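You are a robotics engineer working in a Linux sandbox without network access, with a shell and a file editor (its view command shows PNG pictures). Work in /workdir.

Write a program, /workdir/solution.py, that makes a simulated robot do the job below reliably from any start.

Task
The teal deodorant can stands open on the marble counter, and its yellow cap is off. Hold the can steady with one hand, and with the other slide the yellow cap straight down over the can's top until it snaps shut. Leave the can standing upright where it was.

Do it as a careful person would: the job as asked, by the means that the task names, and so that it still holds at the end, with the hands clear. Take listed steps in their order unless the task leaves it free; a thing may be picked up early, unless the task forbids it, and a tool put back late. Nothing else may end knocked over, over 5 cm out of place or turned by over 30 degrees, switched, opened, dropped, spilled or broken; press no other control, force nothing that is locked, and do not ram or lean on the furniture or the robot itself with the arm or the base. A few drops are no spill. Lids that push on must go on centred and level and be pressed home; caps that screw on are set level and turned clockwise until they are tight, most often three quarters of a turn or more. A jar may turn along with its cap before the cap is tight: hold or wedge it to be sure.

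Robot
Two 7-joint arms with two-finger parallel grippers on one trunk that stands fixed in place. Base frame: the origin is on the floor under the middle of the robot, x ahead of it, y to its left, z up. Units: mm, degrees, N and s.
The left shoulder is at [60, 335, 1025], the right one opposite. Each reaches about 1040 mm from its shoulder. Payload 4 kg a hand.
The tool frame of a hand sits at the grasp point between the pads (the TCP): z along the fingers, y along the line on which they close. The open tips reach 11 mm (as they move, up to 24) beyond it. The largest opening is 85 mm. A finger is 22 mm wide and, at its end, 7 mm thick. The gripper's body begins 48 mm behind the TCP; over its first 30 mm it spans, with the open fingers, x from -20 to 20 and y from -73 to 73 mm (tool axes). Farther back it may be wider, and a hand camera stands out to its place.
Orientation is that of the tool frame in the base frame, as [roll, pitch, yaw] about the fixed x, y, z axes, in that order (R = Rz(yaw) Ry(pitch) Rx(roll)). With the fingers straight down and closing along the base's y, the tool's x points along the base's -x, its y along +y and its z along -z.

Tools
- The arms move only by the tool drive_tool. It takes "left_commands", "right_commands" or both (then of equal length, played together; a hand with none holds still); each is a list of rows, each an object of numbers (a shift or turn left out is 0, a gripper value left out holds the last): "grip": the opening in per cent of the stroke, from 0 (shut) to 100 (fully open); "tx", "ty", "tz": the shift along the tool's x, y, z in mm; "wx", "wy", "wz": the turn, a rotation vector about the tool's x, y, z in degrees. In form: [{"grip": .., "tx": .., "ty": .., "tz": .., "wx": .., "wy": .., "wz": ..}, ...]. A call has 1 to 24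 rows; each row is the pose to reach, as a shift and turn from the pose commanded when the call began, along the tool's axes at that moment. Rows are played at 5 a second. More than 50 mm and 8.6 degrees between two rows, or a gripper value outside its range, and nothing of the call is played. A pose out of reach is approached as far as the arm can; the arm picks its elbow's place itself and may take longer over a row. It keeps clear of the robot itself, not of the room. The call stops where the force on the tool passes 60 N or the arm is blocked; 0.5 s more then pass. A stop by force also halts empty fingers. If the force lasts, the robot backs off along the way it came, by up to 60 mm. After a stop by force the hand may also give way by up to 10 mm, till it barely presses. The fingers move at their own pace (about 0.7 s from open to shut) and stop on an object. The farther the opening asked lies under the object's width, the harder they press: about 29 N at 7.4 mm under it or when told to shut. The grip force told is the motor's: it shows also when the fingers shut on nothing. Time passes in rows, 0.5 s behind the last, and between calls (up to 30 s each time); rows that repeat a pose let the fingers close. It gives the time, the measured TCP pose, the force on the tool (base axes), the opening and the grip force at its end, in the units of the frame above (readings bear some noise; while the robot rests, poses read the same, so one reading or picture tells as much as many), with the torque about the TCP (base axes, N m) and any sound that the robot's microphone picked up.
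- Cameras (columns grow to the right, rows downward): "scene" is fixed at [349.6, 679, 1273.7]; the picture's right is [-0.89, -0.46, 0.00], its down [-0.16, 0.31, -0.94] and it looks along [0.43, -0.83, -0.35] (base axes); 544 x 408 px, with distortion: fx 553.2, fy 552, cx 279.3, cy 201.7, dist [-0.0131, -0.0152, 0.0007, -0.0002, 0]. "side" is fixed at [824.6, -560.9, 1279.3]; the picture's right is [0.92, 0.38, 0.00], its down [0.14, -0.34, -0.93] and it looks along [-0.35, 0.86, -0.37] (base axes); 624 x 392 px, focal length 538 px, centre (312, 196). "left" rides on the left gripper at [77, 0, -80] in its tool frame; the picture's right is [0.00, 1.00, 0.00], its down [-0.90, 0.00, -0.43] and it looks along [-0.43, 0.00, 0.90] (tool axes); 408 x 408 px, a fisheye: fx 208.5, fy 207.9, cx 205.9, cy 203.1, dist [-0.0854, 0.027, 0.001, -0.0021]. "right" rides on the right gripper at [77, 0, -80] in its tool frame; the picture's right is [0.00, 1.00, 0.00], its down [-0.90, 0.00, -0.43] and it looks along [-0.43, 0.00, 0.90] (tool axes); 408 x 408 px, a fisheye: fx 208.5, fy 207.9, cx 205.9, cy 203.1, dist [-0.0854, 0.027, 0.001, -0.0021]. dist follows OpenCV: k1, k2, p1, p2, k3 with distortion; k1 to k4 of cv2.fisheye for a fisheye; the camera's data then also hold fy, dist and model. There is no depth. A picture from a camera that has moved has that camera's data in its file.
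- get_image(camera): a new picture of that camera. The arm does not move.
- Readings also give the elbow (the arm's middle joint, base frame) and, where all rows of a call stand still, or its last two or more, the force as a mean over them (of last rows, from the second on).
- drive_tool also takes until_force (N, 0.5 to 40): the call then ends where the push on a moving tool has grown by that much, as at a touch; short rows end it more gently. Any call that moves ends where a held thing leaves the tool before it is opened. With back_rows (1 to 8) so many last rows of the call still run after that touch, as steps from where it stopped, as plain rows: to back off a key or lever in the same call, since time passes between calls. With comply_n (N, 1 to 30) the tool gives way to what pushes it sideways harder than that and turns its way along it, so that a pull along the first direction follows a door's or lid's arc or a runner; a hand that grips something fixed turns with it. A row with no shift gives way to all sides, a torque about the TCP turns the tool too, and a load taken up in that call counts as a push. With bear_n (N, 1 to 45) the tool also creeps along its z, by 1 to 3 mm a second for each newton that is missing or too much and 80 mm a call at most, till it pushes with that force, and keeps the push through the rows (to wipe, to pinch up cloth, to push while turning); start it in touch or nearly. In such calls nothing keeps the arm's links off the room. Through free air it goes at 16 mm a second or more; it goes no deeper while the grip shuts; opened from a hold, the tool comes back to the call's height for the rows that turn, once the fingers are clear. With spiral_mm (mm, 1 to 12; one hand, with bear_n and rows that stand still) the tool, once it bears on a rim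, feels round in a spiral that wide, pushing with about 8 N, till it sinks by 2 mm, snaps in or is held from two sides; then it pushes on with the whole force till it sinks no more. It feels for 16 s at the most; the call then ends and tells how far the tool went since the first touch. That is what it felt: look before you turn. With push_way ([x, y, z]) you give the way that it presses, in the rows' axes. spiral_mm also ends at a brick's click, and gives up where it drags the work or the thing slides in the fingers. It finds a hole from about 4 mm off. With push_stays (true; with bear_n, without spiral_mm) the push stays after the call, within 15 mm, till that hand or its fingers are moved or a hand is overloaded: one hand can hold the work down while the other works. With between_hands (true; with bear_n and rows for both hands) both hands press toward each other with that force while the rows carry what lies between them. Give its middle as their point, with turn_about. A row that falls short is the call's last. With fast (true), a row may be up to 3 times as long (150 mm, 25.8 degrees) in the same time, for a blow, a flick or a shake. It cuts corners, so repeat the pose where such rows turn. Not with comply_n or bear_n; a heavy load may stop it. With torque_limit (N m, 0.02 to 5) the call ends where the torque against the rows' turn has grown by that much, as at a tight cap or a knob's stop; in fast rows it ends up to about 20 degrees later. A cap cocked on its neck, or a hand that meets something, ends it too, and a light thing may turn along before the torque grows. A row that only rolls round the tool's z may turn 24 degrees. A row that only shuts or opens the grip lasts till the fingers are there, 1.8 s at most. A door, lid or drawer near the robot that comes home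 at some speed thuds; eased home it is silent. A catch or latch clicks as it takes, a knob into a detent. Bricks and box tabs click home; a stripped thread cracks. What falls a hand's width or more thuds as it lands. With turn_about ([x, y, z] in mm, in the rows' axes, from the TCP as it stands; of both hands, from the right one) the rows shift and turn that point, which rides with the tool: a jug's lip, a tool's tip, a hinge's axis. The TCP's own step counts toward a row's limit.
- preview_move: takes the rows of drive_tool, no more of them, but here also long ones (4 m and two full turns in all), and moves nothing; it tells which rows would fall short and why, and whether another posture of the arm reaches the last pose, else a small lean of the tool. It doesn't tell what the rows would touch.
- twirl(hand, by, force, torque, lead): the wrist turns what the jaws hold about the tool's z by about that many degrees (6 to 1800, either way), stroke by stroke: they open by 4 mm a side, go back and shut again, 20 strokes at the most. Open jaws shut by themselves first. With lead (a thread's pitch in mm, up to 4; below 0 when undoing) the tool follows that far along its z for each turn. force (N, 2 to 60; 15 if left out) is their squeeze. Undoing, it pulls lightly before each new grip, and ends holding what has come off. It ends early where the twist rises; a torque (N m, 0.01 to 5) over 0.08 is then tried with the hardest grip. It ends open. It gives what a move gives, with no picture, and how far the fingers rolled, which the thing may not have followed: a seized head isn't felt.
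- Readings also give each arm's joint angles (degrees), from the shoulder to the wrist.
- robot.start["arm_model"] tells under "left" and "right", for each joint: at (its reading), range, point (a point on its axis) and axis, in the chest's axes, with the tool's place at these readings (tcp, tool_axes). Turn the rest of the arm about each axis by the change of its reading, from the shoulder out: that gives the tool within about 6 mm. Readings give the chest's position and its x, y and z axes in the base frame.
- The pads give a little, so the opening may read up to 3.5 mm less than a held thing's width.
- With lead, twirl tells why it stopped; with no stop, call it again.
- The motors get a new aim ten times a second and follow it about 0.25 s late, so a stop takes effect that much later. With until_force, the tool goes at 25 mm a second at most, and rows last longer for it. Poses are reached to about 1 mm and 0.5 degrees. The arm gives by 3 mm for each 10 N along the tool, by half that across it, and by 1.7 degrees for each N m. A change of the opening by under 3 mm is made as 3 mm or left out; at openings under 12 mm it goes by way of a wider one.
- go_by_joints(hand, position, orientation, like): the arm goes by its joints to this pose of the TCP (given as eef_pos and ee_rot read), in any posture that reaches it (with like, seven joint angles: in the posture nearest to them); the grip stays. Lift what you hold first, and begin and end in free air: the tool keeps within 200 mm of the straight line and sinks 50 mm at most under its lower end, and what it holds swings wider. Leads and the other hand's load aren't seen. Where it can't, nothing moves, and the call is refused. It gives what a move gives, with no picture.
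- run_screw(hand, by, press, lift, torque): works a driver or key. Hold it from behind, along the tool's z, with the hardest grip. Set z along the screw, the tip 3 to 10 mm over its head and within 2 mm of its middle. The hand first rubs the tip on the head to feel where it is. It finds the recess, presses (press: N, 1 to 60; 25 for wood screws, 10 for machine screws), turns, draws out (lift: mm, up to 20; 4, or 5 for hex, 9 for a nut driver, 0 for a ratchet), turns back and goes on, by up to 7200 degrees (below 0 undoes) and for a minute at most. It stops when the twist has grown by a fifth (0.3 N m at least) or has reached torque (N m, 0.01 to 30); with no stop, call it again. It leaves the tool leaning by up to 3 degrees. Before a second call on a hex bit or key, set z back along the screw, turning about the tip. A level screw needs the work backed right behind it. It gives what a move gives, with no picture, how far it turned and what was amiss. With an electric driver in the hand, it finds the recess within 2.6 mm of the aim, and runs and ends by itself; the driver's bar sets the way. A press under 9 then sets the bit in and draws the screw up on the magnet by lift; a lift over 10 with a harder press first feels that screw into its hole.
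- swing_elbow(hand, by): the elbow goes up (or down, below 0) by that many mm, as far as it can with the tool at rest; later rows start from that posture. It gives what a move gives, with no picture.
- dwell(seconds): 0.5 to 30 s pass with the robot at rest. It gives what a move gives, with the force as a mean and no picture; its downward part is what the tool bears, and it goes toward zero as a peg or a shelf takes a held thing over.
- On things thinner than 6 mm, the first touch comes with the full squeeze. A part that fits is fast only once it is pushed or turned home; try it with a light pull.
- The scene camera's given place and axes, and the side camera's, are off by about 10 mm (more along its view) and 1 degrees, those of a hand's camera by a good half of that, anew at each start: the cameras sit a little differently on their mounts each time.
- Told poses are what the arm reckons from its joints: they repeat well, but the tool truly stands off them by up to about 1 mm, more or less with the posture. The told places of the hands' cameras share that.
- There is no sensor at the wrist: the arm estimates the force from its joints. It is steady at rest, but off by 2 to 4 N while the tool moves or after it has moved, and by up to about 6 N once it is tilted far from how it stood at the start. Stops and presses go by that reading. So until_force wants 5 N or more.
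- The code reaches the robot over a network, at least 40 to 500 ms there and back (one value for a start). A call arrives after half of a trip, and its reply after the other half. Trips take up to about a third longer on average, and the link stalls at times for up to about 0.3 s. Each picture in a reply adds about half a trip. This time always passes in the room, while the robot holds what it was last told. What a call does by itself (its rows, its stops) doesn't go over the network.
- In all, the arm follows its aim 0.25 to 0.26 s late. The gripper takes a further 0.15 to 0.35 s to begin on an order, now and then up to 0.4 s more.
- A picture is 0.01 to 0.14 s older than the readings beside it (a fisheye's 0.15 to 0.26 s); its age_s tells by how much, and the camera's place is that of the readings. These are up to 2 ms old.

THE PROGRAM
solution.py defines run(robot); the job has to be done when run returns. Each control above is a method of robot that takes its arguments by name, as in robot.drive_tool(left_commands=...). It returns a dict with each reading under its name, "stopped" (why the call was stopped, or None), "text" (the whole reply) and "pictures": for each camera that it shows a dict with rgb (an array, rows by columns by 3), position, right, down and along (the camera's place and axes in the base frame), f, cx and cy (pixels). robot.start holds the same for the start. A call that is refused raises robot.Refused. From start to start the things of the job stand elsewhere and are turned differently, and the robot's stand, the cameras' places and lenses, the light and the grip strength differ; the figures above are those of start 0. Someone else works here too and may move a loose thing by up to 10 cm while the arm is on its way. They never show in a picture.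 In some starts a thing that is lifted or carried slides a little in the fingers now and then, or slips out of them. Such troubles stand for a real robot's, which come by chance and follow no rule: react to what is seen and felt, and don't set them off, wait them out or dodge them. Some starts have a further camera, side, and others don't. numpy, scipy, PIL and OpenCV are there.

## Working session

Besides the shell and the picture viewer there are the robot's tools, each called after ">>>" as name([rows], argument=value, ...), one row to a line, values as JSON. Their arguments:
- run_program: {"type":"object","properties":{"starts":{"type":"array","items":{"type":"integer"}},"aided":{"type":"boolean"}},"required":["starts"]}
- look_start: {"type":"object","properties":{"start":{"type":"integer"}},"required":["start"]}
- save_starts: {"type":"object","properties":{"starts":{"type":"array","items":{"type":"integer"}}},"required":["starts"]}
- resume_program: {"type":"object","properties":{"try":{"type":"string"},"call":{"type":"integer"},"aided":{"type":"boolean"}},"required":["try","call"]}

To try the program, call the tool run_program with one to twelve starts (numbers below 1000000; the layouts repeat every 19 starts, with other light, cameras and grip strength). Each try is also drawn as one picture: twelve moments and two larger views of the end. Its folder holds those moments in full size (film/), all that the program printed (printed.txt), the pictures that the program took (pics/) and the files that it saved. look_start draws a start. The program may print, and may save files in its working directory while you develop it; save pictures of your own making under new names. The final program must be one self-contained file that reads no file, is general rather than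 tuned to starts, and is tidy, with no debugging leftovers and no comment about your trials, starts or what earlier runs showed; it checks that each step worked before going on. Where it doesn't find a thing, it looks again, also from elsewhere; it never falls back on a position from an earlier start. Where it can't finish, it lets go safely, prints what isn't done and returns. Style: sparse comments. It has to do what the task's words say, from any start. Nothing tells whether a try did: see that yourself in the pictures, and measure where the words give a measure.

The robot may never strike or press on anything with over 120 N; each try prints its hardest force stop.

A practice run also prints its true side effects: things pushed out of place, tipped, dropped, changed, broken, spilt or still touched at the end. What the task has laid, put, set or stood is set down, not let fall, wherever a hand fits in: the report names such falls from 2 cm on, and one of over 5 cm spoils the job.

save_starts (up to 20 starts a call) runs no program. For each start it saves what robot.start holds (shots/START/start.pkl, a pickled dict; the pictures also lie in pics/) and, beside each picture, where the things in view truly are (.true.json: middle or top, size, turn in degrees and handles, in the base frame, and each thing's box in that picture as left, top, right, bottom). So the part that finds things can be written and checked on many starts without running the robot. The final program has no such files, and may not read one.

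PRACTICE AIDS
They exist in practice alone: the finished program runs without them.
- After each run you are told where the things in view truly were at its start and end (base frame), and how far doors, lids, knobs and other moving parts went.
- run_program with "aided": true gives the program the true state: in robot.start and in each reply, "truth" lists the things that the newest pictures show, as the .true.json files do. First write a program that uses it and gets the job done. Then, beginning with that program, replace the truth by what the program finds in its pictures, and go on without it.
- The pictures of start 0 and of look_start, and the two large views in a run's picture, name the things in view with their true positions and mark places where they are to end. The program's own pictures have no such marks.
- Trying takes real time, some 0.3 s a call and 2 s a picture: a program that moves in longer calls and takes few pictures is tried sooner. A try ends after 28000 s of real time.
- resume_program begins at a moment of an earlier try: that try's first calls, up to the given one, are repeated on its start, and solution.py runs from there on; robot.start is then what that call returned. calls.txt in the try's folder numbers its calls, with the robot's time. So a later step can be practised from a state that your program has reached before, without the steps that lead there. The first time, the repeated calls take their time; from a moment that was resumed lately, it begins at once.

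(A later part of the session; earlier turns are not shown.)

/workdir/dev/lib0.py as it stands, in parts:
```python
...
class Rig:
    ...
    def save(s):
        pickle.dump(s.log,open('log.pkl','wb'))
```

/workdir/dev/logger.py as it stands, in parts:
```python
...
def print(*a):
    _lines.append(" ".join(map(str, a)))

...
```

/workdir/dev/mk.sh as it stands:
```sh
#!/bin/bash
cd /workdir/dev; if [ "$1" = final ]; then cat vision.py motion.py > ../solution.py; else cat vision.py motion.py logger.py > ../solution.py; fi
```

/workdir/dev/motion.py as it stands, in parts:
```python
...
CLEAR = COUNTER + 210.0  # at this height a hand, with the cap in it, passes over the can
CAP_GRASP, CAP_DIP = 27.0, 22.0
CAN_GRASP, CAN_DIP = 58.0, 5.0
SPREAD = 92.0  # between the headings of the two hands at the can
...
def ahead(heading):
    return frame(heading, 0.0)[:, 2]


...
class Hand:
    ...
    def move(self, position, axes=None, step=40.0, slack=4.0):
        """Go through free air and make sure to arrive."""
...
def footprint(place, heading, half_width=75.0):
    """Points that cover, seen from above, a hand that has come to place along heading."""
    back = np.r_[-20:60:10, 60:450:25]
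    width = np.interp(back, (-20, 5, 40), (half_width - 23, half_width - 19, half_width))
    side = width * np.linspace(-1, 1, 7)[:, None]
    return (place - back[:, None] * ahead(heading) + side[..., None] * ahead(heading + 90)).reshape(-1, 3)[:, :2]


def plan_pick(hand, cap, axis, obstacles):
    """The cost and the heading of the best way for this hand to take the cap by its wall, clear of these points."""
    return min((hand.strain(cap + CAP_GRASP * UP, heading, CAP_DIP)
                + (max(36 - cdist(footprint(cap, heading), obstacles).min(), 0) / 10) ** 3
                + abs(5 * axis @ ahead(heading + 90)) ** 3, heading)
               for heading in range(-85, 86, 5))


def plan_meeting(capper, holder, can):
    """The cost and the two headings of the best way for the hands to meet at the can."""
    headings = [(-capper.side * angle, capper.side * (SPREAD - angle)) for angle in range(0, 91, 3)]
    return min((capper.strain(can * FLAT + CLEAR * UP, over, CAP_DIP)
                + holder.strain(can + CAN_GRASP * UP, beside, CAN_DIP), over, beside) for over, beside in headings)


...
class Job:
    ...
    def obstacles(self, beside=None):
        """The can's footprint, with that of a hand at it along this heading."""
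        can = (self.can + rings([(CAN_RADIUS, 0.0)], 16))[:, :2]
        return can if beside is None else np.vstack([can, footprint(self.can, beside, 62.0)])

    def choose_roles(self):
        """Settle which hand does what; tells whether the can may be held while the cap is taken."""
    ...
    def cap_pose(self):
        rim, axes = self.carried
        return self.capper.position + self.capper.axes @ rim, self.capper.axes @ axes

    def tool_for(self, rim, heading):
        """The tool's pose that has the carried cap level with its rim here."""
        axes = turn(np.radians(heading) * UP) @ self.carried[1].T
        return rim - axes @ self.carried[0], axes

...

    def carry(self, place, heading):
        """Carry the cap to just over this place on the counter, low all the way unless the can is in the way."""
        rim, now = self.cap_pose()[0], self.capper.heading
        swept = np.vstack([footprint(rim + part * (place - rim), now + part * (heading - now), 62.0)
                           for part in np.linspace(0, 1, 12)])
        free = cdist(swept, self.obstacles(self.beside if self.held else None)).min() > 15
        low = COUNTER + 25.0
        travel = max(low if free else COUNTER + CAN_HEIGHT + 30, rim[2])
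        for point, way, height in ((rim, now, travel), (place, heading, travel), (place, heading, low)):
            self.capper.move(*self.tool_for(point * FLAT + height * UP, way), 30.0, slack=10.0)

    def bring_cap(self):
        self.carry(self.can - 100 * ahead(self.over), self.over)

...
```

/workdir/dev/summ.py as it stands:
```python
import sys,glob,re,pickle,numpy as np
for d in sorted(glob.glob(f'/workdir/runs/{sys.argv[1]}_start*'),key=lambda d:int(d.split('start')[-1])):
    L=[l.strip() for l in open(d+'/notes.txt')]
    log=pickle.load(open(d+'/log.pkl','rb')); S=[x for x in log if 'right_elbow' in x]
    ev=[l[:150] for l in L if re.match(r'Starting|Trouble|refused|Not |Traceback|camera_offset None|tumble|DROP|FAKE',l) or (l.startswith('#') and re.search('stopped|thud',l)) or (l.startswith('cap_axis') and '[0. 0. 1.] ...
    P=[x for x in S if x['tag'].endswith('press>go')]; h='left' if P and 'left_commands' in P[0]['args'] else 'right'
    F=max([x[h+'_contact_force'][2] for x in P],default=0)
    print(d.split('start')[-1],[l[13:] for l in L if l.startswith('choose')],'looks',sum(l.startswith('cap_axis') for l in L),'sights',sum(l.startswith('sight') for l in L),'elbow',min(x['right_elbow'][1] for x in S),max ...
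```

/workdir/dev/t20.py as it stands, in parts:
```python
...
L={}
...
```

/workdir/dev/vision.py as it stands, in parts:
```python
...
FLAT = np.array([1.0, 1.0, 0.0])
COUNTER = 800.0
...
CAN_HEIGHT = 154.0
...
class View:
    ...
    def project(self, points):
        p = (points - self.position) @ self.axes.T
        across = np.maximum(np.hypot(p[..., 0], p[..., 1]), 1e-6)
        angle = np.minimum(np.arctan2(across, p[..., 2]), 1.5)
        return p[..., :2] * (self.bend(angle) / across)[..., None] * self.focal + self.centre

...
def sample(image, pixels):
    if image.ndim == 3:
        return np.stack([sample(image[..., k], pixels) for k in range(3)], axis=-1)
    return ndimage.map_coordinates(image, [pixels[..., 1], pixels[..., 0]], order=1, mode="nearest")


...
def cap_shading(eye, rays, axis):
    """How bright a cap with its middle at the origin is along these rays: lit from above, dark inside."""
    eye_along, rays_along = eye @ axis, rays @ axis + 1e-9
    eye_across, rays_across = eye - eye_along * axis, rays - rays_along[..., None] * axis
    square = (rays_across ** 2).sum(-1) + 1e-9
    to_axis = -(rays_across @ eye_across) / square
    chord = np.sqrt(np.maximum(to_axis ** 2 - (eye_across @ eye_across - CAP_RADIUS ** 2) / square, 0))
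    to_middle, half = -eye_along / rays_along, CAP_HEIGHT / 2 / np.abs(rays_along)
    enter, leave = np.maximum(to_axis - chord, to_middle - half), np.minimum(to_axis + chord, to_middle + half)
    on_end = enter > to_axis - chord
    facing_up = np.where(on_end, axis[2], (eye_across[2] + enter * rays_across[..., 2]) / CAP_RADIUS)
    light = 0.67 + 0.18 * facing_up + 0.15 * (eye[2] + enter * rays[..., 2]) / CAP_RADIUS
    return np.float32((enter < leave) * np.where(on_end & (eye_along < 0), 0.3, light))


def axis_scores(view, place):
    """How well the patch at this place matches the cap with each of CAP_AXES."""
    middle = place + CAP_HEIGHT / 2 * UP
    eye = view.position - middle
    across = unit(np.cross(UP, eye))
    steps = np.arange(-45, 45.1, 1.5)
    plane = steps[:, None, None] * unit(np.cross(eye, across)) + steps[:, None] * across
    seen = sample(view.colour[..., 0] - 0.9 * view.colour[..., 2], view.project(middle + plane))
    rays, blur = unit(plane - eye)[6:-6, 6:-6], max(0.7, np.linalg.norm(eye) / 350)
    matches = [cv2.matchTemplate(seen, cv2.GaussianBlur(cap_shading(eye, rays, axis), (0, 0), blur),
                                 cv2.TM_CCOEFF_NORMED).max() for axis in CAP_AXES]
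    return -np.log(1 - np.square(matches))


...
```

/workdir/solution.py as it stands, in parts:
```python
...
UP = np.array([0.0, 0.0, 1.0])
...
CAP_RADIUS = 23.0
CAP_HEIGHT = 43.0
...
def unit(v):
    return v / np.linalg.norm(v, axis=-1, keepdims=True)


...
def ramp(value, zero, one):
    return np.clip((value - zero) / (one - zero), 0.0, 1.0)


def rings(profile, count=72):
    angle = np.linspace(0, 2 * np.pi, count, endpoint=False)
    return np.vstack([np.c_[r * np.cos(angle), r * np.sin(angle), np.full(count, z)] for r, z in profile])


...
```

View /workdir/dev/v.png

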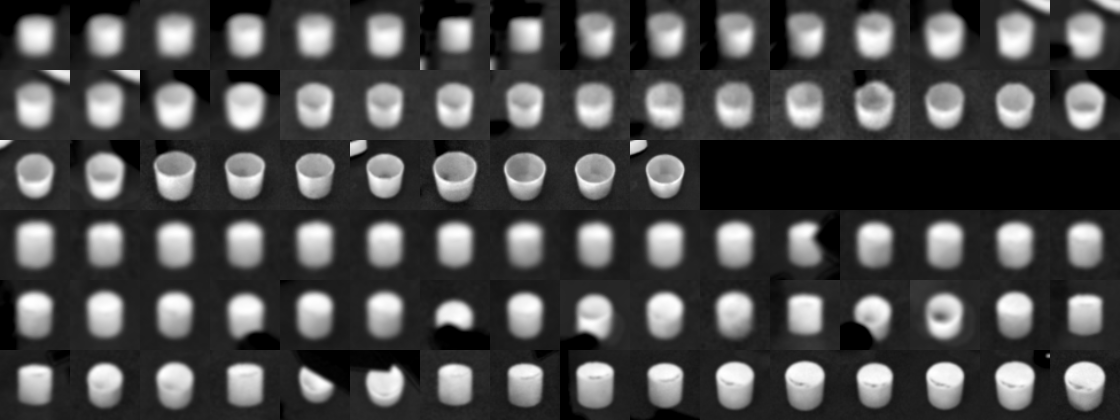

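```bash
cd /workdir/dev; cat > t23.py <<'E'
import sys; sys.path.insert(0,'/workdir')
from solution import *
import pickle, itertools
from multiprocessing import Pool
np.set_printoptions(precision=2,suppress=True,linewidth=200)
D=pickle.load(open('capdata.pkl','rb'))
AX=np.vstack([UP,-UP,rings([(1.,0.)],18)])
def geo(eye,rays,axis):
    eye_along, rays_along = eye @ axis, rays @ axis + 1e-9
    eye_across, rays_across = eye - eye_along * axis, rays - rays_along[..., None] * axis
    square = (rays_across ** 2).sum(-1) + 1e-9
    to_axis = -(rays_across @ eye_across) / square
    chord = np.sqrt(np.maximum(to_axis ** 2 - (eye_across @ eye_across - CAP_RADIUS ** 2) / square, 0))
    to_middle, half = -eye_along / rays_along, CAP_HEIGHT / 2 / np.abs(rays_along)
    enter, leave = np.maximum(to_axis - chord, to_middle - half), np.minimum(to_axis + chord, to_middle + half)
    on_end = enter > to_axis - chord
    facing_up = np.where(on_end, axis[2], (eye_across[2] + enter * rays_across[..., 2]) / CAP_RADIUS)
    h=(eye[2] + enter * rays[..., 2]) / CAP_RADIUS
    rad=np.linalg.norm(eye_across+enter[...,None]*rays_across,axis=-1)
    return [np.float32(a) for a in (enter<leave, on_end&(eye_along<0), facing_up, h, rad)]
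for o in D:
    rays=unit(o['plane']-o['eye'])[6:-6,6:-6]
    o['g']=[geo(o['eye'],rays,a) for a in AX]
    o['k']=round(o['tilt']/90)
FEAT={'old':lambda c:c[...,0]-0.9*c[...,2],
      'mask':lambda c:c[...,0]*ramp((c[...,2]+.03)/(c[...,1]+.03),0.95,0.6),
      'mix':lambda c:0.5*(c[...,0]-0.9*c[...,2])+0.5*c[...,0]*ramp((c[...,2]+.03)/(c[...,1]+.03),0.95,0.6)}
def test(p):
    feat,ins,rim=p
    S=[]
    for o in D:
        seen=np.float32(FEAT[feat](o['col'])); blur=max(0.7,np.linalg.norm(o['eye'])/350); m=[]
        for a,(hit,op,fu,h,rad) in zip(AX,o['g']):
            light=0.67+0.18*fu+0.15*h
            inside=ins[0] if a[2]<-.5 else ins[1]
            T=hit*np.where(op>0,np.where(rad>CAP_RADIUS-rim,0.85,inside),light)
            m.append(cv2.matchTemplate(seen,cv2.GaussianBlur(np.float32(T),(0,0),blur),cv2.TM_CCOEFF_NORMED).max())
        s=-np.log(1-np.square(m)); S.append([s[0],s[2:].max(),s[1]])
    S=np.array(S); k=np.array([o['k'] for o in D]); mg=S[:,0]-S[:,1:].max(1)
    return f"{p} up: wrong {np.sum(mg[k==0]<0)}/{np.sum(k==0)} p5,25,50 {np.percentile(mg[k==0],[5,25,50])} | lying wrong {np.sum(mg[k==1]>0)} {np.percentile(-mg[k==1],[5,25,50])} | down wrong {np.sum(mg[k==2]>0)} {np.percentile(-mg[k==2],[5,25,50])} down-v-lying {np.sum((S[:,1]>S[:,2])[k==2])} {np.sum((S[:,1]<S[:,2])[k==1])}"
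if __name__=='__main__':
    P=[(f,i,r) for f in FEAT for i,r in (((.3,.3),0),((.5,.3),0),((.5,.3),1.5),((.55,.4),1.5),((.45,.4),1.5))]
    for l in Pool(2).imap(test,P): print(l)
E
OMP_NUM_THREADS=1 python3 t23.py
```

```text
('old', (0.3, 0.3), 0) up: wrong 46/366 p5,25,50 [-0.24  0.18  0.37] | lying wrong 0 [0.04 0.23 0.74] | down wrong 14 [-0.39 -0.06  0.12] down-v-lying 14 1
('old', (0.5, 0.3), 0) up: wrong 53/366 p5,25,50 [-0.3   0.18  0.37] | lying wrong 0 [0.04 0.23 0.74] | down wrong 1 [0.16 0.36 0.57] down-v-lying 3 0
('old', (0.5, 0.3), 1.5) up: wrong 52/366 p5,25,50 [-0.3   0.18  0.37] | lying wrong 0 [0.04 0.19 0.75] | down wrong 1 [0.13 0.3  0.53] down-v-lying 3 0
('old', (0.55, 0.4), 1.5) up: wrong 53/366 p5,25,50 [-0.27  0.18  0.37] | lying wrong 0 [0.04 0.19 0.85] | down wrong 1 [0.1  0.39 0.65] down-v-lying 3 0
('old', (0.45, 0.4), 1.5) up: wrong 50/366 p5,25,50 [-0.25  0.18  0.37] | lying wrong 0 [0.04 0.19 0.85] | down wrong 2 [0.02 0.17 0.41] down-v-lying 3 0
('mask', (0.3, 0.3), 0) up: wrong 20/366 p5,25,50 [-0.12  0.7   1.05] | lying wrong 5 [-0.02  0.35  0.93] | down wrong 0 [0.19 0.38 0.9 ] down-v-lying 0 0
('mask', (0.5, 0.3), 0) up: wrong 20/366 p5,25,50 [-0.12  0.7   1.04] | lying wrong 5 [-0.02  0.35  0.93] | down wrong 0 [0.41 0.89 1.38] down-v-lying 2 0
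('mask', (0.5, 0.3), 1.5) up: wrong 20/366 p5,25,50 [-0.08  0.7   1.04] | lying wrong 5 [-0.02  0.35  0.92] | down wrong 0 [0.39 0.94 1.49] down-v-lying 2 0
('mask', (0.55, 0.4), 1.5) up: wrong 23/366 p5,25,50 [-0.07  0.7   1.03] | lying wrong 5 [-0.02  0.33  0.91] | down wrong 0 [0.43 0.92 1.37] down-v-lying 0 0
('mask', (0.45, 0.4), 1.5) up: wrong 20/366 p5,25,50 [-0.03  0.7   1.05] | lying wrong 5 [-0.02  0.33  0.91] | down wrong 0 [0.3  0.98 1.53] down-v-lying 0 0
('mix', (0.3, 0.3), 0) up: wrong 25/366 p5,25,50 [-0.15  0.6   1.01] | lying wrong 3 [0.01 0.42 0.99] | down wrong 5 [-0.04  0.29  0.57] down-v-lying 3 0
('mix', (0.5, 0.3), 0) up: wrong 30/366 p5,25,50 [-0.2  0.6  1. ] | lying wrong 3 [0.01 0.42 0.99] | down wrong 0 [0.3  0.8  1.28] down-v-lying 2 0
('mix', (0.5, 0.3), 1.5) up: wrong 28/366 p5,25,50 [-0.2   0.6   1.01] | lying wrong 3 [0.01 0.41 1.01] | down wrong 0 [0.25 0.89 1.35] down-v-lying 2 0
('mix', (0.55, 0.4), 1.5) up: wrong 29/366 p5,25,50 [-0.24  0.6   1.  ] | lying wrong 3 [0.01 0.4  1.11] | down wrong 0 [0.26 0.89 1.31] down-v-lying 2 0
('mix', (0.45, 0.4), 1.5) up: wrong 23/366 p5,25,50 [-0.1   0.6   1.01] | lying wrong 3 [0.01 0.4  1.11] | down wrong 0 [0.2  0.74 1.22] down-v-lying 2 0
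```

```bash
cd /workdir/dev; python3 - <<'E'
s=open('t23.py').read()
s=s[:s.index("    S=np.array(S);")]+'''    return np.array(S)
if __name__=='__main__':
    FEAT['m2']=lambda c:c[...,0]*ramp((c[...,2]+.03)/(c[...,1]+.03),0.9,0.5)
    FEAT['m3']=lambda c:c[...,0]*ramp((c[...,2]+.03)/(c[...,1]+.03),0.9,0.65)
    import collections
    k=np.array([o['k'] for o in D])
    for p in (('mask',(.45,.45),0),('mask',(.4,.4),0),('m2',(.45,.45),0),('m3',(.45,.45),0)):
        S=test(p); G=collections.defaultdict(list)
        for j,o in enumerate(D):
            if 'search' in o['tag']: 
                key=(o['run'],o['i']) if (o['run'],o['i']-1) not in G else (o['run'],o['i']-1)
                G[key].append(j)
        M={0:[],1:[],2:[]}
        for key,J in G.items():
            s=S[J].sum(0); M[k[J[0]]].append(((s[0]-s[1:].max())*(1 if k[J[0]]==0 else -1),key,len(J)))
        print(p)
        for c in M: print('  ',c,len(M[c]),[(round(float(m),2),key[0][:3]+key[0][9:],key[1],n) for m,key,n in sorted(M[c])[:5]])
        if p[1][0]==.45 and p[0]=='mask':
            mg=(S[:,0]-S[:,1:].max(1))*np.where(k==0,1,-1)
            bad=[j for j in np.argsort(mg) if mg[j]<0][:32]
            ims=[cv2.resize(np.clip(D[j]['col'][...,::-1]*170,0,255).astype(np.uint8)[::-1 if D[j]['plane'][0,0,2]<0 else 1],(70,70)) for j in bad]
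            ims+=[np.zeros((70,70,3),np.uint8)]*(32-len(ims))
            cv2.imwrite('v.png',np.vstack([np.hstack(ims[:16]),np.hstack(ims[16:])]))
            print([(int(k[j]),round(float(mg[j]),2)) for j in bad])
'''
open('t24.py','w').write(s)
E
OMP_NUM_THREADS=1 python3 t24.py
```

```text
('mask', (0.45, 0.45), 0)
   0 109 [(0.08, '0140', 17, 2), (0.59, '01416', 19, 2), (0.6, '0171', 16, 2), (0.78, '0141', 19, 2), (0.81, '0144', 20, 1)]
   1 31 [(-0.03, '0159', 78, 1), (-0.02, '0159', 108, 1), (0.02, '0159', 69, 1), (0.02, '0159', 125, 1), (0.06, '0159', 117, 1)]
   2 7 [(2.71, '0157', 109, 2), (3.34, '01716', 74, 2), (3.48, '01716', 70, 2), (3.56, '01716', 65, 2), (3.6, '0152', 93, 2)]
[(0, -0.46), (0, -0.37), (0, -0.27), (0, -0.26), (0, -0.25), (0, -0.24), (0, -0.24), (0, -0.23), (0, -0.23), (0, -0.21), (0, -0.2), (0, -0.2), (0, -0.19), (0, -0.17), (0, -0.17), (0, -0.16), (0, -0.14), (0, -0.12), (0, -0.05), (1, -0.03), (0, -0.02), (1, -0.02), (0, -0.01)]
('mask', (0.4, 0.4), 0)
   0 109 [(-0.05, '0140', 17, 2), (0.59, '0171', 16, 2), (0.59, '01416', 19, 2), (0.76, '0141', 19, 2), (0.81, '0144', 20, 1)]
   1 31 [(-0.06, '0159', 74, 1), (-0.05, '0159', 125, 1), (-0.05, '0159', 134, 1), (-0.03, '0159', 78, 1), (-0.02, '0159', 108, 1)]
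   2 7 [(2.7, '0157', 109, 2), (3.13, '01716', 70, 2), (3.17, '0152', 93, 2), (3.21, '01716', 74, 2), (3.49, '01716', 65, 2)]
('m2', (0.45, 0.45), 0)
   0 109 [(-0.13, '01416', 11, 2), (-0.07, '0140', 17, 2), (0.19, '01616', 11, 2), (0.23, '0141', 19, 2), (0.39, '01416', 19, 2)]
   1 31 [(0.12, '0159', 117, 1), (0.16, '0159', 134, 1), (0.18, '0159', 69, 1), (0.2, '0159', 108, 1), (0.23, '0159', 74, 1)]
   2 7 [(2.32, '0152', 93, 2), (2.77, '0157', 109, 2), (3.07, '01716', 74, 2), (3.14, '0157', 89, 2), (3.16, '01716', 70, 2)]
('m3', (0.45, 0.45), 0)
   0 109 [(0.06, '0140', 17, 2), (0.44, '01416', 19, 2), (0.45, '0171', 16, 2), (0.56, '0141', 19, 2), (0.61, '01716', 15, 2)]
   1 31 [(-0.01, '0159', 78, 1), (-0.01, '0159', 108, 1), (0.01, '0159', 69, 1), (0.02, '0159', 125, 1), (0.06, '0159', 117, 1)]
   2 7 [(2.48, '0157', 109, 2), (2.75, '0152', 93, 2), (2.91, '01716', 74, 2), (3.0, '01716', 65, 2), (3.02, '01716', 70, 2)]
```

View /workdir/dev/v.png

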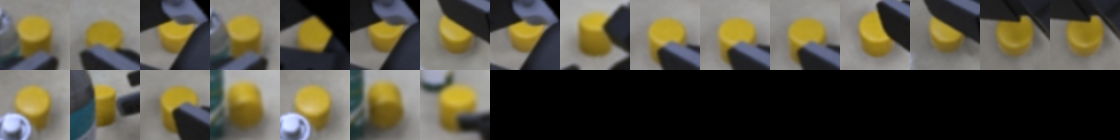

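```bash
cd /workdir/dev; python3 - <<'E'
s=open('vision.py').read()
s=s.replace("np.where(on_end & (eye_along < 0), 0.3, light)","np.where(on_end & (eye_along < 0), 0.45, light)")
s=s.replace('''    seen = sample(view.colour[..., 0] - 0.9 * view.colour[..., 2], view.project(middle + plane))
''','''    r, g, b = np.moveaxis(sample(view.colour, view.project(middle + plane)), 2, 0)
    seen = np.float32(r * ramp((b + 0.03) / (g + 0.03), 0.95, 0.6))
''')
s=s.replace("lit from above, dark inside.","lit from above, dim inside.")
open('vision.py','w').write(s)
E
./mk.sh final; cat > t25.py <<'E'
from t20 import *
def free(j,pts):
    sw=np.vstack([footprint(a+p*(b-a),h+p*(k-h),62.) for (a,h),(b,k) in zip(pts,pts[1:]) for p in np.linspace(0,1,12)])
    return cdist(sw,j.obstacles(j.beside if j.held else None)).min()
for s,(can,cap) in L.items():
    j=Job(Rb); j.can,j.cap=np.r_[can,800.],np.r_[cap,800.]
    f=j.choose_roles(); j.held=f; c,o,b=plan_meeting(j.capper,j.holder,j.can)
    p,h=plan_pick(j.capper,j.cap,UP,j.obstacles(b if f else None))
    place=j.can-100*ahead(o)
    print(s,can,cap,j.capper.name,f,'over',o,'pick',h,'cost',round(c,1),round(p,1),'place',place[:2].round(),[round(free(j,[(j.cap,h),((j.cap+place)/2-d*ahead((h+o)/2),(h+o)/2),(place,o)])) for d in (0,40,80,120)])
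E
python3 t25.py
```

```text
0 [733.0, 214.0] [710, -80] right True over 54 pick 20 cost 0.4 0.0 place [674. 133.] [20, 20, 20, 20]
1 [671.0, -112.0] [760, -80] left False over -51 pick -75 cost 0.3 9.0 place [608. -34.] [1, 10, 16, 20]
2 [802.0, 63.0] [810, -80] right True over 51 pick 20 cost 0.4 0.0 place [739. -15.] [20, 20, 20, 20]
3 [799.0, 169.0] [810, -80] right True over 51 pick 20 cost 0.4 0.0 place [736.  91.] [20, 20, 20, 20]
4 [707.0, 40.0] [810, -80] right True over 48 pick 20 cost 0.3 0.0 place [640. -34.] [6, 20, 20, 20]
5 [668.0, 32.0] [760, -80] right True over 48 pick 25 cost 0.2 0.0 place [601. -42.] [5, 20, 20, 20]
6 [794.0, 57.0] [760, -130] right True over 48 pick 15 cost 0.4 0.0 place [727. -17.] [20, 20, 20, 20]
7 [733.0, 41.0] [710, -80] right True over 48 pick 35 cost 0.3 0.1 place [666. -33.] [20, 20, 20, 20]
8 [688.0, 46.0] [760, -130] right True over 48 pick 15 cost 0.3 0.0 place [621. -28.] [20, 20, 20, 20]
9 [749.0, 245.0] [760, -30] right True over 57 pick 25 cost 0.6 0.0 place [695. 161.] [20, 20, 20, 20]
10 [873.0, 79.0] [810, -30] right True over 42 pick 20 cost 0.6 0.0 place [799.  12.] [20, 20, 20, 20]
11 [602.0, 23.0] [710, -130] right True over 48 pick 20 cost 0.2 0.0 place [535. -51.] [16, 20, 20, 20]
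12 [833.0, -86.0] [760, -30] left False over -51 pick -30 cost 0.4 0.0 place [770.  -8.] [49, 49, 49, 49]
13 [595.0, 301.0] [710, -30] right True over 57 pick 25 cost 1.7 0.0 place [541. 217.] [20, 20, 20, 20]
14 [873.0, 70.0] [810, -80] right True over 42 pick 20 cost 0.5 0.0 place [799.   3.] [20, 20, 20, 20]
15 [824.0, 162.0] [760, -80] right True over 48 pick 20 cost 0.5 0.0 place [757.  88.] [20, 20, 20, 20]
16 [843.0, 264.0] [760, -80] left False over -45 pick -30 cost 6.3 0.0 place [772. 335.] [11, 25, 39, 53]
17 [854.0, 205.0] [760, -80] left False over -48 pick -30 cost 1.8 0.0 place [787. 279.] [11, 27, 44, 57]
18 [832.0, 167.0] [760, -130] right True over 45 pick 15 cost 0.6 0.0 place [761.  96.] [20, 20, 20, 20]
```

```bash
cd /workdir/dev; python3 - <<'E'
s=open('motion.py').read()
old=s[s.index('    def carry(self'):s.index('    def bring_cap')]
new='''    def passable(self, route):
        swept = np.vstack([footprint(a + part * (b - a), h + part * (k - h), 62.0)
                           for (a, h), (b, k) in zip(route, route[1:]) for part in np.linspace(0, 1, 12)])
        return cdist(swept, self.obstacles(self.beside if self.held else None)).min() > 15

    def carry(self, place, heading):
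        """Carry the cap to just over this place on the counter: low and round the can if there is room, else high."""
        rim, now = self.cap_pose()[0], self.capper.heading
        middle, between = (rim + place) / 2, (now + heading) / 2
        direct = [(rim, now), (place, heading)]
        detours = [[direct[0], (middle - bow * ahead(between), between), direct[1]] for bow in (40, 80)]
        route = next(filter(self.passable, [direct, *detours]), None)
        height = max(LOW if route else COUNTER + CAN_HEIGHT + 30, rim[2])
        for point, way in route or direct:
            self.capper.move(*self.tool_for(point * FLAT + height * UP, way), 30.0, slack=10.0)
        self.capper.move(*self.tool_for(place * FLAT + LOW * UP, heading), 30.0, slack=10.0)

'''
s=s.replace(old,new)
s=s.replace('''CAP_GRASP, CAP_DIP = 27.0, 22.0
''','''LOW = COUNTER + 25.0  # the rim's height while the cap is carried
CAP_GRASP, CAP_DIP = 27.0, 22.0
''')
open('motion.py','w').write(s)
E
./mk.sh; python3 -c "
import sys; sys.path.insert(0,'/workdir'); import solution"
```

```text
(no output)
```

>>> run_program(starts=[58,61,62,54,55,50,51,49,57,52])

```text
start 58: the program ran to its end; ended at 81 s after 70 calls; force stops 0; side effects: none; picture: runs/018_start58/film.png
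truly, at the start (base frame, mm): deodorant can middle [671.0, -112.0, 877.0], turned 54.0 degrees
truly, at the end (base frame, mm): deodorant can middle [672.0, -113.0, 877.0], turned 53.0 degrees; lid middle [672.0, -113.0, 944.0], turned -66.0 degrees; rust remover middle [925.0, -85.0, 935.0], turned -102.0 degrees; rust remover trigger middle [933.0, -49.0, 1025.0], turned to -0.0 degrees (shut 0.0, open 20.0); surface cleaner trigger middle [961.0, -185.0, 1025.0], turned to -0.0 degrees (shut 0.0, open 20.0); surface cleaner middle [950.0, -220.0, 935.0], turned -108.0 degrees; glass cleaner trigger middle [969.0, -329.0, 1025.0], turned to -0.0 degrees (shut 0.0, open 20.0); top drawer unit drawer middle [782.0, -263.0, 657.0], slid to 0.0 (shut 0.0, open 333.0); glass cleaner middle [950.0, -360.0, 935.0], turned -122.0 degrees
truly, parts that move: glass cleaner trigger turns from 0 (shut) to 20 (open) degrees: -0 at the start, -0 to -0 on the way, -0 at the end; basin downlight switch turns from -5 (shut) to 5 (open) degrees: 5 at the start, 5 to 5 on the way, 5 at the end; room lights switch turns from -5 (shut) to 5 (open) degrees: 5 at the start, 5 to 5 on the way, 5 at the end; surface cleaner trigger turns from 0 (shut) to 20 (open) degrees: -0 at the start, -0 to -0 on the way, -0 at the end; rust remover trigger turns from 0 (shut) to 20 (open) degrees: -0 at the start, -0 to -0 on the way, -0 at the end; top drawer unit drawer slides from 0 (shut) to 333 (open) mm: 0 at the start, 0 to 0 on the way, 0 at the end; second drawer unit drawer slides from 0 (shut) to 333 (open) mm: 0 at the start, 0 to 0 on the way, 0 at the end
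Done: the cap has snapped shut.

start 61: the program ran to its end; ended at 102 s after 70 calls; force stops 0; side effects: none; picture: runs/018_start61/film.png
truly, at the start (base frame, mm): deodorant can middle [707.0, 40.0, 877.0], turned -67.0 degrees
truly, at the end (base frame, mm): deodorant can middle [708.0, 40.0, 877.0], turned -67.0 degrees; lid middle [708.0, 40.0, 944.0], turned -62.0 degrees; rust remover trigger middle [983.0, -49.0, 1025.0], turned to -0.0 degrees (shut 0.0, open 20.0); rust remover middle [975.0, -85.0, 935.0], turned -102.0 degrees; surface cleaner trigger middle [1011.0, -185.0, 1025.0], turned to -0.0 degrees (shut 0.0, open 20.0); surface cleaner middle [1000.0, -220.0, 935.0], turned -108.0 degrees
truly, parts that move: room lights switch turns from -5 (shut) to 5 (open) degrees: 5 at the start, 5 to 5 on the way, 5 at the end; basin downlight switch turns from -5 (shut) to 5 (open) degrees: 5 at the start, 5 to 5 on the way, 5 at the end; glass cleaner trigger turns from 0 (shut) to 20 (open) degrees: -0 at the start, -0 to -0 on the way, -0 at the end; surface cleaner trigger turns from 0 (shut) to 20 (open) degrees: -0 at the start, -0 to -0 on the way, -0 at the end; rust remover trigger turns from 0 (shut) to 20 (open) degrees: -0 at the start, -0 to -0 on the way, -0 at the end; top drawer unit drawer slides from 0 (shut) to 333 (open) mm: 0 at the start, 0 to 0 on the way, 0 at the end; second drawer unit drawer slides from 0 (shut) to 333 (open) mm: 0 at the start, 0 to 0 on the way, 0 at the end
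Done: the cap has snapped shut.

start 62: the program ran to its end; ended at 94 s after 70 calls; force stops 0; side effects: none; picture: runs/018_start62/film.png
truly, at the start (base frame, mm): deodorant can middle [668.0, 32.0, 877.0], turned 4.0 degrees
truly, at the end (base frame, mm): deodorant can middle [668.0, 32.0, 877.0], turned 3.0 degrees; lid middle [668.0, 32.0, 944.0], turned -67.0 degrees; rust remover trigger middle [933.0, -49.0, 1025.0], turned to -0.0 degrees (shut 0.0, open 20.0); rust remover middle [925.0, -85.0, 935.0], turned -102.0 degrees; surface cleaner trigger middle [961.0, -185.0, 1025.0], turned to -0.0 degrees (shut 0.0, open 20.0); surface cleaner middle [950.0, -220.0, 935.0], turned -108.0 degrees
truly, parts that move: basin downlight switch turns from -5 (shut) to 5 (open) degrees: 5 at the start, 5 to 5 on the way, 5 at the end; room lights switch turns from -5 (shut) to 5 (open) degrees: 5 at the start, 5 to 5 on the way, 5 at the end; glass cleaner trigger turns from 0 (shut) to 20 (open) degrees: -0 at the start, -0 to -0 on the way, -0 at the end; surface cleaner trigger turns from 0 (shut) to 20 (open) degrees: -0 at the start, -0 to -0 on the way, -0 at the end; rust remover trigger turns from 0 (shut) to 20 (open) degrees: -0 at the start, -0 to -0 on the way, -0 at the end; top drawer unit drawer slides from 0 (shut) to 333 (open) mm: 0 at the start, 0 to 0 on the way, 0 at the end
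Done: the cap has snapped shut.

start 54: the program ran to its end; ended at 92 s after 72 calls; force stops 0; side effects: none; picture: runs/018_start54/film.png
truly, at the start (base frame, mm): deodorant can middle [843.0, 264.0, 877.0], turned 107.0 degrees
truly, at the end (base frame, mm): deodorant can middle [843.0, 264.0, 877.0], turned 106.0 degrees; lid middle [843.0, 264.0, 944.0], turned -102.0 degrees; rust remover trigger middle [933.0, -49.0, 1025.0], turned to -0.0 degrees (shut 0.0, open 20.0); rust remover middle [925.0, -85.0, 935.0], turned -102.0 degrees; surface cleaner trigger middle [961.0, -185.0, 1025.0], turned to -0.0 degrees (shut 0.0, open 20.0); surface cleaner middle [950.0, -220.0, 935.0], turned -108.0 degrees
truly, parts that move: glass cleaner trigger turns from 0 (shut) to 20 (open) degrees: -0 at the start, -0 to -0 on the way, -0 at the end; surface cleaner trigger turns from 0 (shut) to 20 (open) degrees: -0 at the start, -0 to -0 on the way, -0 at the end; room lights switch turns from -5 (shut) to 5 (open) degrees: 5 at the start, 5 to 5 on the way, 5 at the end; rust remover trigger turns from 0 (shut) to 20 (open) degrees: -0 at the start, -0 to -0 on the way, -0 at the end; top drawer unit drawer slides from 0 (shut) to 333 (open) mm: 0 at the start, 0 to 0 on the way, 0 at the end; second drawer unit drawer slides from 0 (shut) to 333 (open) mm: 0 at the start, 0 to 0 on the way, 0 at the end; left towel ring turns from 0 (shut) to 90 (open) degrees: 0 at the start, 0 to 0 on the way, 0 at the end; pop-up waste slides from 0 (shut) to 11 (open) mm: -0 at the start, -0 to -0 on the way, -0 at the end
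Done: the cap has snapped shut.

start 55: the program ran to its end; ended at 100 s after 70 calls; force stops 0; side effects: none; picture: runs/018_start55/film.png
truly, at the start (base frame, mm): deodorant can middle [854.0, 205.0, 877.0], turned -124.0 degrees; lid middle [760.0, -80.0, 821.0], turned -90.0 degrees
truly, at the end (base frame, mm): deodorant can middle [855.0, 205.0, 877.0], turned -124.0 degrees; lid middle [855.0, 205.0, 944.0], turned -107.0 degrees; rust remover trigger middle [933.0, -49.0, 1025.0], turned to -0.0 degrees (shut 0.0, open 20.0); rust remover middle [925.0, -85.0, 935.0], turned -102.0 degrees; surface cleaner trigger middle [961.0, -185.0, 1025.0], turned to -0.0 degrees (shut 0.0, open 20.0); surface cleaner middle [950.0, -220.0, 935.0], turned -108.0 degrees; sponge middle [1070.0, -130.0, 816.0]
truly, parts that move: glass cleaner trigger turns from 0 (shut) to 20 (open) degrees: -0 at the start, -0 to -0 on the way, -0 at the end; surface cleaner trigger turns from 0 (shut) to 20 (open) degrees: -0 at the start, -0 to -0 on the way, -0 at the end; room lights switch turns from -5 (shut) to 5 (open) degrees: 5 at the start, 5 to 5 on the way, 5 at the end; rust remover trigger turns from 0 (shut) to 20 (open) degrees: -0 at the start, -0 to -0 on the way, -0 at the end; top drawer unit drawer slides from 0 (shut) to 333 (open) mm: 0 at the start, 0 to 0 on the way, 0 at the end; second drawer unit drawer slides from 0 (shut) to 333 (open) mm: 0 at the start, 0 to 0 on the way, 0 at the end; left towel ring turns from 0 (shut) to 90 (open) degrees: 0 at the start, 0 to 0 on the way, 0 at the end; pop-up waste slides from 0 (shut) to 11 (open) mm: -0 at the start, -0 to -0 on the way, -0 at the end
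Done: the cap has snapped shut.

start 50: the program ran to its end; ended at 89 s after 69 calls; force stops 0; side effects: none; picture: runs/018_start50/film.png
truly, at the start (base frame, mm): deodorant can middle [833.0, -86.0, 877.0], turned -40.0 degrees
truly, at the end (base frame, mm): deodorant can middle [834.0, -87.0, 877.0], turned -40.0 degrees; lid middle [833.0, -87.0, 944.0], turned -116.0 degrees; rust remover trigger middle [933.0, 1.0, 1025.0], turned to -0.0 degrees (shut 0.0, open 20.0); rust remover middle [925.0, -35.0, 935.0], turned -102.0 degrees; surface cleaner trigger middle [961.0, -135.0, 1025.0], turned to -0.0 degrees (shut 0.0, open 20.0); surface cleaner middle [950.0, -170.0, 935.0], turned -108.0 degrees; glass cleaner trigger middle [969.0, -279.0, 1025.0], turned to -0.0 degrees (shut 0.0, open 20.0); glass cleaner middle [950.0, -310.0, 935.0], turned -122.0 degrees; top drawer unit drawer middle [782.0, -213.0, 657.0], slid to 0.0 (shut 0.0, open 333.0); sponge middle [1070.0, -80.0, 816.0]; toothbrush middle [1090.0, -270.0, 808.0], turned -82.0 degrees
truly, parts that move: basin downlight switch turns from -5 (shut) to 5 (open) degrees: 5 at the start, 5 to 5 on the way, 5 at the end; room lights switch turns from -5 (shut) to 5 (open) degrees: 5 at the start, 5 to 5 on the way, 5 at the end; glass cleaner trigger turns from 0 (shut) to 20 (open) degrees: -0 at the start, -0 to -0 on the way, -0 at the end; surface cleaner trigger turns from 0 (shut) to 20 (open) degrees: -0 at the start, -0 to -0 on the way, -0 at the end; rust remover trigger turns from 0 (shut) to 20 (open) degrees: -0 at the start, -0 to -0 on the way, -0 at the end; top drawer unit drawer slides from 0 (shut) to 333 (open) mm: 0 at the start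, 0 to 0 on the way, 0 at the end; second drawer unit drawer slides from 0 (shut) to 333 (open) mm: 0 at the start, 0 to 0 on the way, 0 at the end
Done: the cap has snapped shut.

start 51: the program ran to its end; ended at 113 s after 75 calls; force stops 0; side effects: none; picture: runs/018_start51/film.png
truly, at the start (base frame, mm): deodorant can middle [595.0, 301.0, 877.0], turned 78.0 degrees; lid middle [710.0, -30.0, 821.0], turned -90.0 degrees
truly, at the end (base frame, mm): deodorant can middle [596.0, 302.0, 877.0], turned 79.0 degrees; lid middle [596.0, 302.0, 944.0], turned -58.0 degrees; rust remover trigger middle [883.0, 1.0, 1025.0], turned to -0.0 degrees (shut 0.0, open 20.0); rust remover middle [875.0, -35.0, 935.0], turned -102.0 degrees
truly, parts that move: glass cleaner trigger turns from 0 (shut) to 20 (open) degrees: -0 at the start, -0 to -0 on the way, -0 at the end; room lights switch turns from -5 (shut) to 5 (open) degrees: 5 at the start, 5 to 5 on the way, 5 at the end; basin downlight switch turns from -5 (shut) to 5 (open) degrees: 5 at the start, 5 to 5 on the way, 5 at the end; surface cleaner trigger turns from 0 (shut) to 20 (open) degrees: -0 at the start, -0 to -0 on the way, -0 at the end; rust remover trigger turns from 0 (shut) to 20 (open) degrees: -0 at the start, -0 to -0 on the way, -0 at the end
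Done: the cap has snapped shut.

start 49: the program ran to its end; ended at 88 s after 70 calls; force stops 0; side effects: none; picture: runs/018_start49/film.png
truly, at the start (base frame, mm): deodorant can middle [602.0, 23.0, 877.0], turned 106.0 degrees
truly, at the end (base frame, mm): deodorant can middle [602.0, 23.0, 877.0], turned 106.0 degrees; lid middle [602.0, 23.0, 944.0], turned -59.0 degrees; rust remover trigger middle [883.0, -99.0, 1025.0], turned to -0.0 degrees (shut 0.0, open 20.0); rust remover middle [875.0, -135.0, 935.0], turned -102.0 degrees; surface cleaner trigger middle [911.0, -235.0, 1025.0], turned to -0.0 degrees (shut 0.0, open 20.0); surface cleaner middle [900.0, -270.0, 935.0], turned -108.0 degrees
truly, parts that move: glass cleaner trigger turns from 0 (shut) to 20 (open) degrees: -0 at the start, -0 to -0 on the way, -0 at the end; surface cleaner trigger turns from 0 (shut) to 20 (open) degrees: -0 at the start, -0 to -0 on the way, -0 at the end; rust remover trigger turns from 0 (shut) to 20 (open) degrees: -0 at the start, -0 to -0 on the way, -0 at the end; top drawer unit drawer slides from 0 (shut) to 333 (open) mm: 0 at the start, 0 to 0 on the way, 0 at the end; second drawer unit drawer slides from 0 (shut) to 333 (open) mm: 0 at the start, 0 to 0 on the way, 0 at the end
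Done: the cap has snapped shut.

start 57: the program ran to its end; ended at 120 s after 75 calls; force stops 0; side effects: none; picture: runs/018_start57/film.png
truly, at the start (base frame, mm): deodorant can middle [733.0, 214.0, 877.0], turned -165.0 degrees
truly, at the end (base frame, mm): deodorant can middle [734.0, 215.0, 877.0], turned -164.0 degrees; lid middle [734.0, 215.0, 944.0], turned -56.0 degrees; rust remover trigger middle [883.0, -49.0, 1025.0], turned to -0.0 degrees (shut 0.0, open 20.0); rust remover middle [875.0, -85.0, 935.0], turned -102.0 degrees; surface cleaner trigger middle [911.0, -185.0, 1025.0], turned to -0.0 degrees (shut 0.0, open 20.0); surface cleaner middle [900.0, -220.0, 935.0], turned -108.0 degrees
truly, parts that move: glass cleaner trigger turns from 0 (shut) to 20 (open) degrees: -0 at the start, -0 to -0 on the way, -0 at the end; surface cleaner trigger turns from 0 (shut) to 20 (open) degrees: -0 at the start, -0 to -0 on the way, -0 at the end; rust remover trigger turns from 0 (shut) to 20 (open) degrees: -0 at the start, -0 to -0 on the way, -0 at the end; room lights switch turns from -5 (shut) to 5 (open) degrees: 5 at the start, 5 to 5 on the way, 5 at the end; left towel ring turns from 0 (shut) to 90 (open) degrees: 0 at the start, 0 to 0 on the way, 0 at the end
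Done: the cap has snapped shut.

start 52: the program ran to its end; ended at 85 s after 70 calls; force stops 0; side effects: none; picture: runs/018_start52/film.png
truly, at the start (base frame, mm): deodorant can middle [873.0, 70.0, 877.0], turned 54.0 degrees
truly, at the end (base frame, mm): deodorant can middle [873.0, 70.0, 877.0], turned 54.0 degrees; lid middle [873.0, 70.0, 944.0], turned -68.0 degrees; rust remover trigger middle [983.0, -49.0, 1025.0], turned to -0.0 degrees (shut 0.0, open 20.0); rust remover middle [975.0, -85.0, 935.0], turned -102.0 degrees; surface cleaner trigger middle [1011.0, -185.0, 1025.0], turned to -0.0 degrees (shut 0.0, open 20.0); surface cleaner middle [1000.0, -220.0, 935.0], turned -108.0 degrees; glass cleaner trigger middle [1019.0, -329.0, 1025.0], turned to -0.0 degrees (shut 0.0, open 20.0); sponge middle [1120.0, -130.0, 816.0]; glass cleaner middle [1000.0, -360.0, 935.0], turned -122.0 degrees; top drawer unit drawer middle [832.0, -262.0, 657.0], slid to 0.0 (shut 0.0, open 333.0)
truly, parts that move: room lights switch turns from -5 (shut) to 5 (open) degrees: 5 at the start, 5 to 5 on the way, 5 at the end; basin downlight switch turns from -5 (shut) to 5 (open) degrees: 5 at the start, 5 to 5 on the way, 5 at the end; surface cleaner trigger turns from 0 (shut) to 20 (open) degrees: -0 at the start, -0 to -0 on the way, -0 at the end; rust remover trigger turns from 0 (shut) to 20 (open) degrees: -0 at the start, -0 to -0 on the way, -0 at the end; glass cleaner trigger turns from 0 (shut) to 20 (open) degrees: -0 at the start, -0 to -0 on the way, -0 at the end; top drawer unit drawer slides from 0 (shut) to 333 (open) mm: 0 at the start, 0 to 0 on the way, 0 at the end
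Done: the cap has snapped shut.
```

```bash
cd /workdir/dev; python3 summ.py 018; for s in 51 57 61; do echo $s; grep -E "^find_c|^sight|^cap_axis" ../runs/018_start$s/notes.txt | cut -c1-40 | tr '\n' ';'; echo; done; python3 -c "
from PIL import Image
im=Image.open('/workdir/runs/018_start54/film.png'); print(im.size); im.thumbnail((1300,1300)); im.save('v.png')"
```

```text
49 ['right True'] looks 1 sights 4 elbow -423.1 425.1 press 6 12.6 
50 ['left False'] looks 1 sights 4 elbow -427.1 423.0 press 7 13.1 
51 ['right True'] looks 1 sights 4 elbow -425.0 625.0 press 7 15.5 
52 ['right True'] looks 1 sights 4 elbow -427.0 442.1 press 7 12.7 
54 ['left False'] looks 1 sights 4 elbow -423.1 499.1 press 7 14.4 
55 ['left False'] looks 1 sights 4 elbow -423.8 479.9 press 6 8.9 
57 ['right True'] looks 1 sights 5 elbow -424.0 519.0 press 7 15.0 
58 ['left False'] looks 1 sights 4 elbow -453.9 426.0 press 6 12.3 
61 ['right True'] looks 1 sights 4 elbow -425.0 424.1 press 7 12.6 
62 ['right True'] looks 1 sights 4 elbow -423.9 423.0 press 6 10.5 
51
cap_axis [0. 0. 1.] True;find_can [598.  299.3 800. ];find_cap [716.1 -28.2 800. ];find_can [595.1 300.2 800. ];find_cap [724.7 -38.5 800. ];find_can [597.6 301.6 800. ];find_cap [731.5 -50.8 800. ];find_can [597.2 301.5 800. ];find_cap [727.6 -46.8 800. ];find_cap [715.7 -30.4 800. ];find_cap [716.  -30.6 800. ];find_cap [714.8 -29.4 800. ];find_cap [714.  -29.6 800. ];sight_cap [ -1.1  -1.4 169.5] 1.82;sight_cap [ -1.4  -0.8 157.9] 0.56;sight_cap [  0.7   0.4 131.5] 1.65;sight_cap [ -0.   -0.3 126.5] 0.29;
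57
cap_axis [0. 0. 1.] True;find_can [737.9 216.3 800. ];find_cap [715.5 -75.  800. ];find_can [734.2 216.5 800. ];find_cap [717.5 -79.1 800. ];find_can [734.1 215.3 800. ];find_cap [717.7 -83.1 800. ];find_can [733.6 214.6 800. ];find_cap [717.  -83.8 800. ];find_cap [713.7 -78.7 800. ];find_cap [713.8 -79.7 800. ];find_cap [713.3 -79.4 800. ];sight_cap [ -1.5  -3.1 169.1] 1.54;sight_cap [  0.2   0.8 169.8] 0.31;sight_cap [ -2.   -0.6 157.3] 2.58;sight_cap [  0.7  -0.6 131.8] 0.73;sight_cap [  0.1   0.5 126.5] 0.26;
61
cap_axis [0. 0. 1.] True;find_can [708.6  42.9 800. ];find_cap [807.8 -79.  800. ];find_can [707.4  42.1 800. ];find_cap [808.7 -78.3 800. ];find_can [707.3  41.3 800. ];find_cap [808.5 -78.3 800. ];find_can [707.6  41.3 800. ];find_cap [808.7 -78.2 800. ];find_cap [810.6 -77.7 800. ];find_cap [810.8 -77.5 800. ];find_cap [809.9 -78.3 800. ];sight_cap [ -0.2   0.1 169.3] 0.53;sight_cap [ -0.2  -0.6 158.3] 0.11;sight_cap [  0.2   0.4 131.4] 0.19;sight_cap [ -0.2  -0.2 126.5] 0.39;
(1280, 1000)
```

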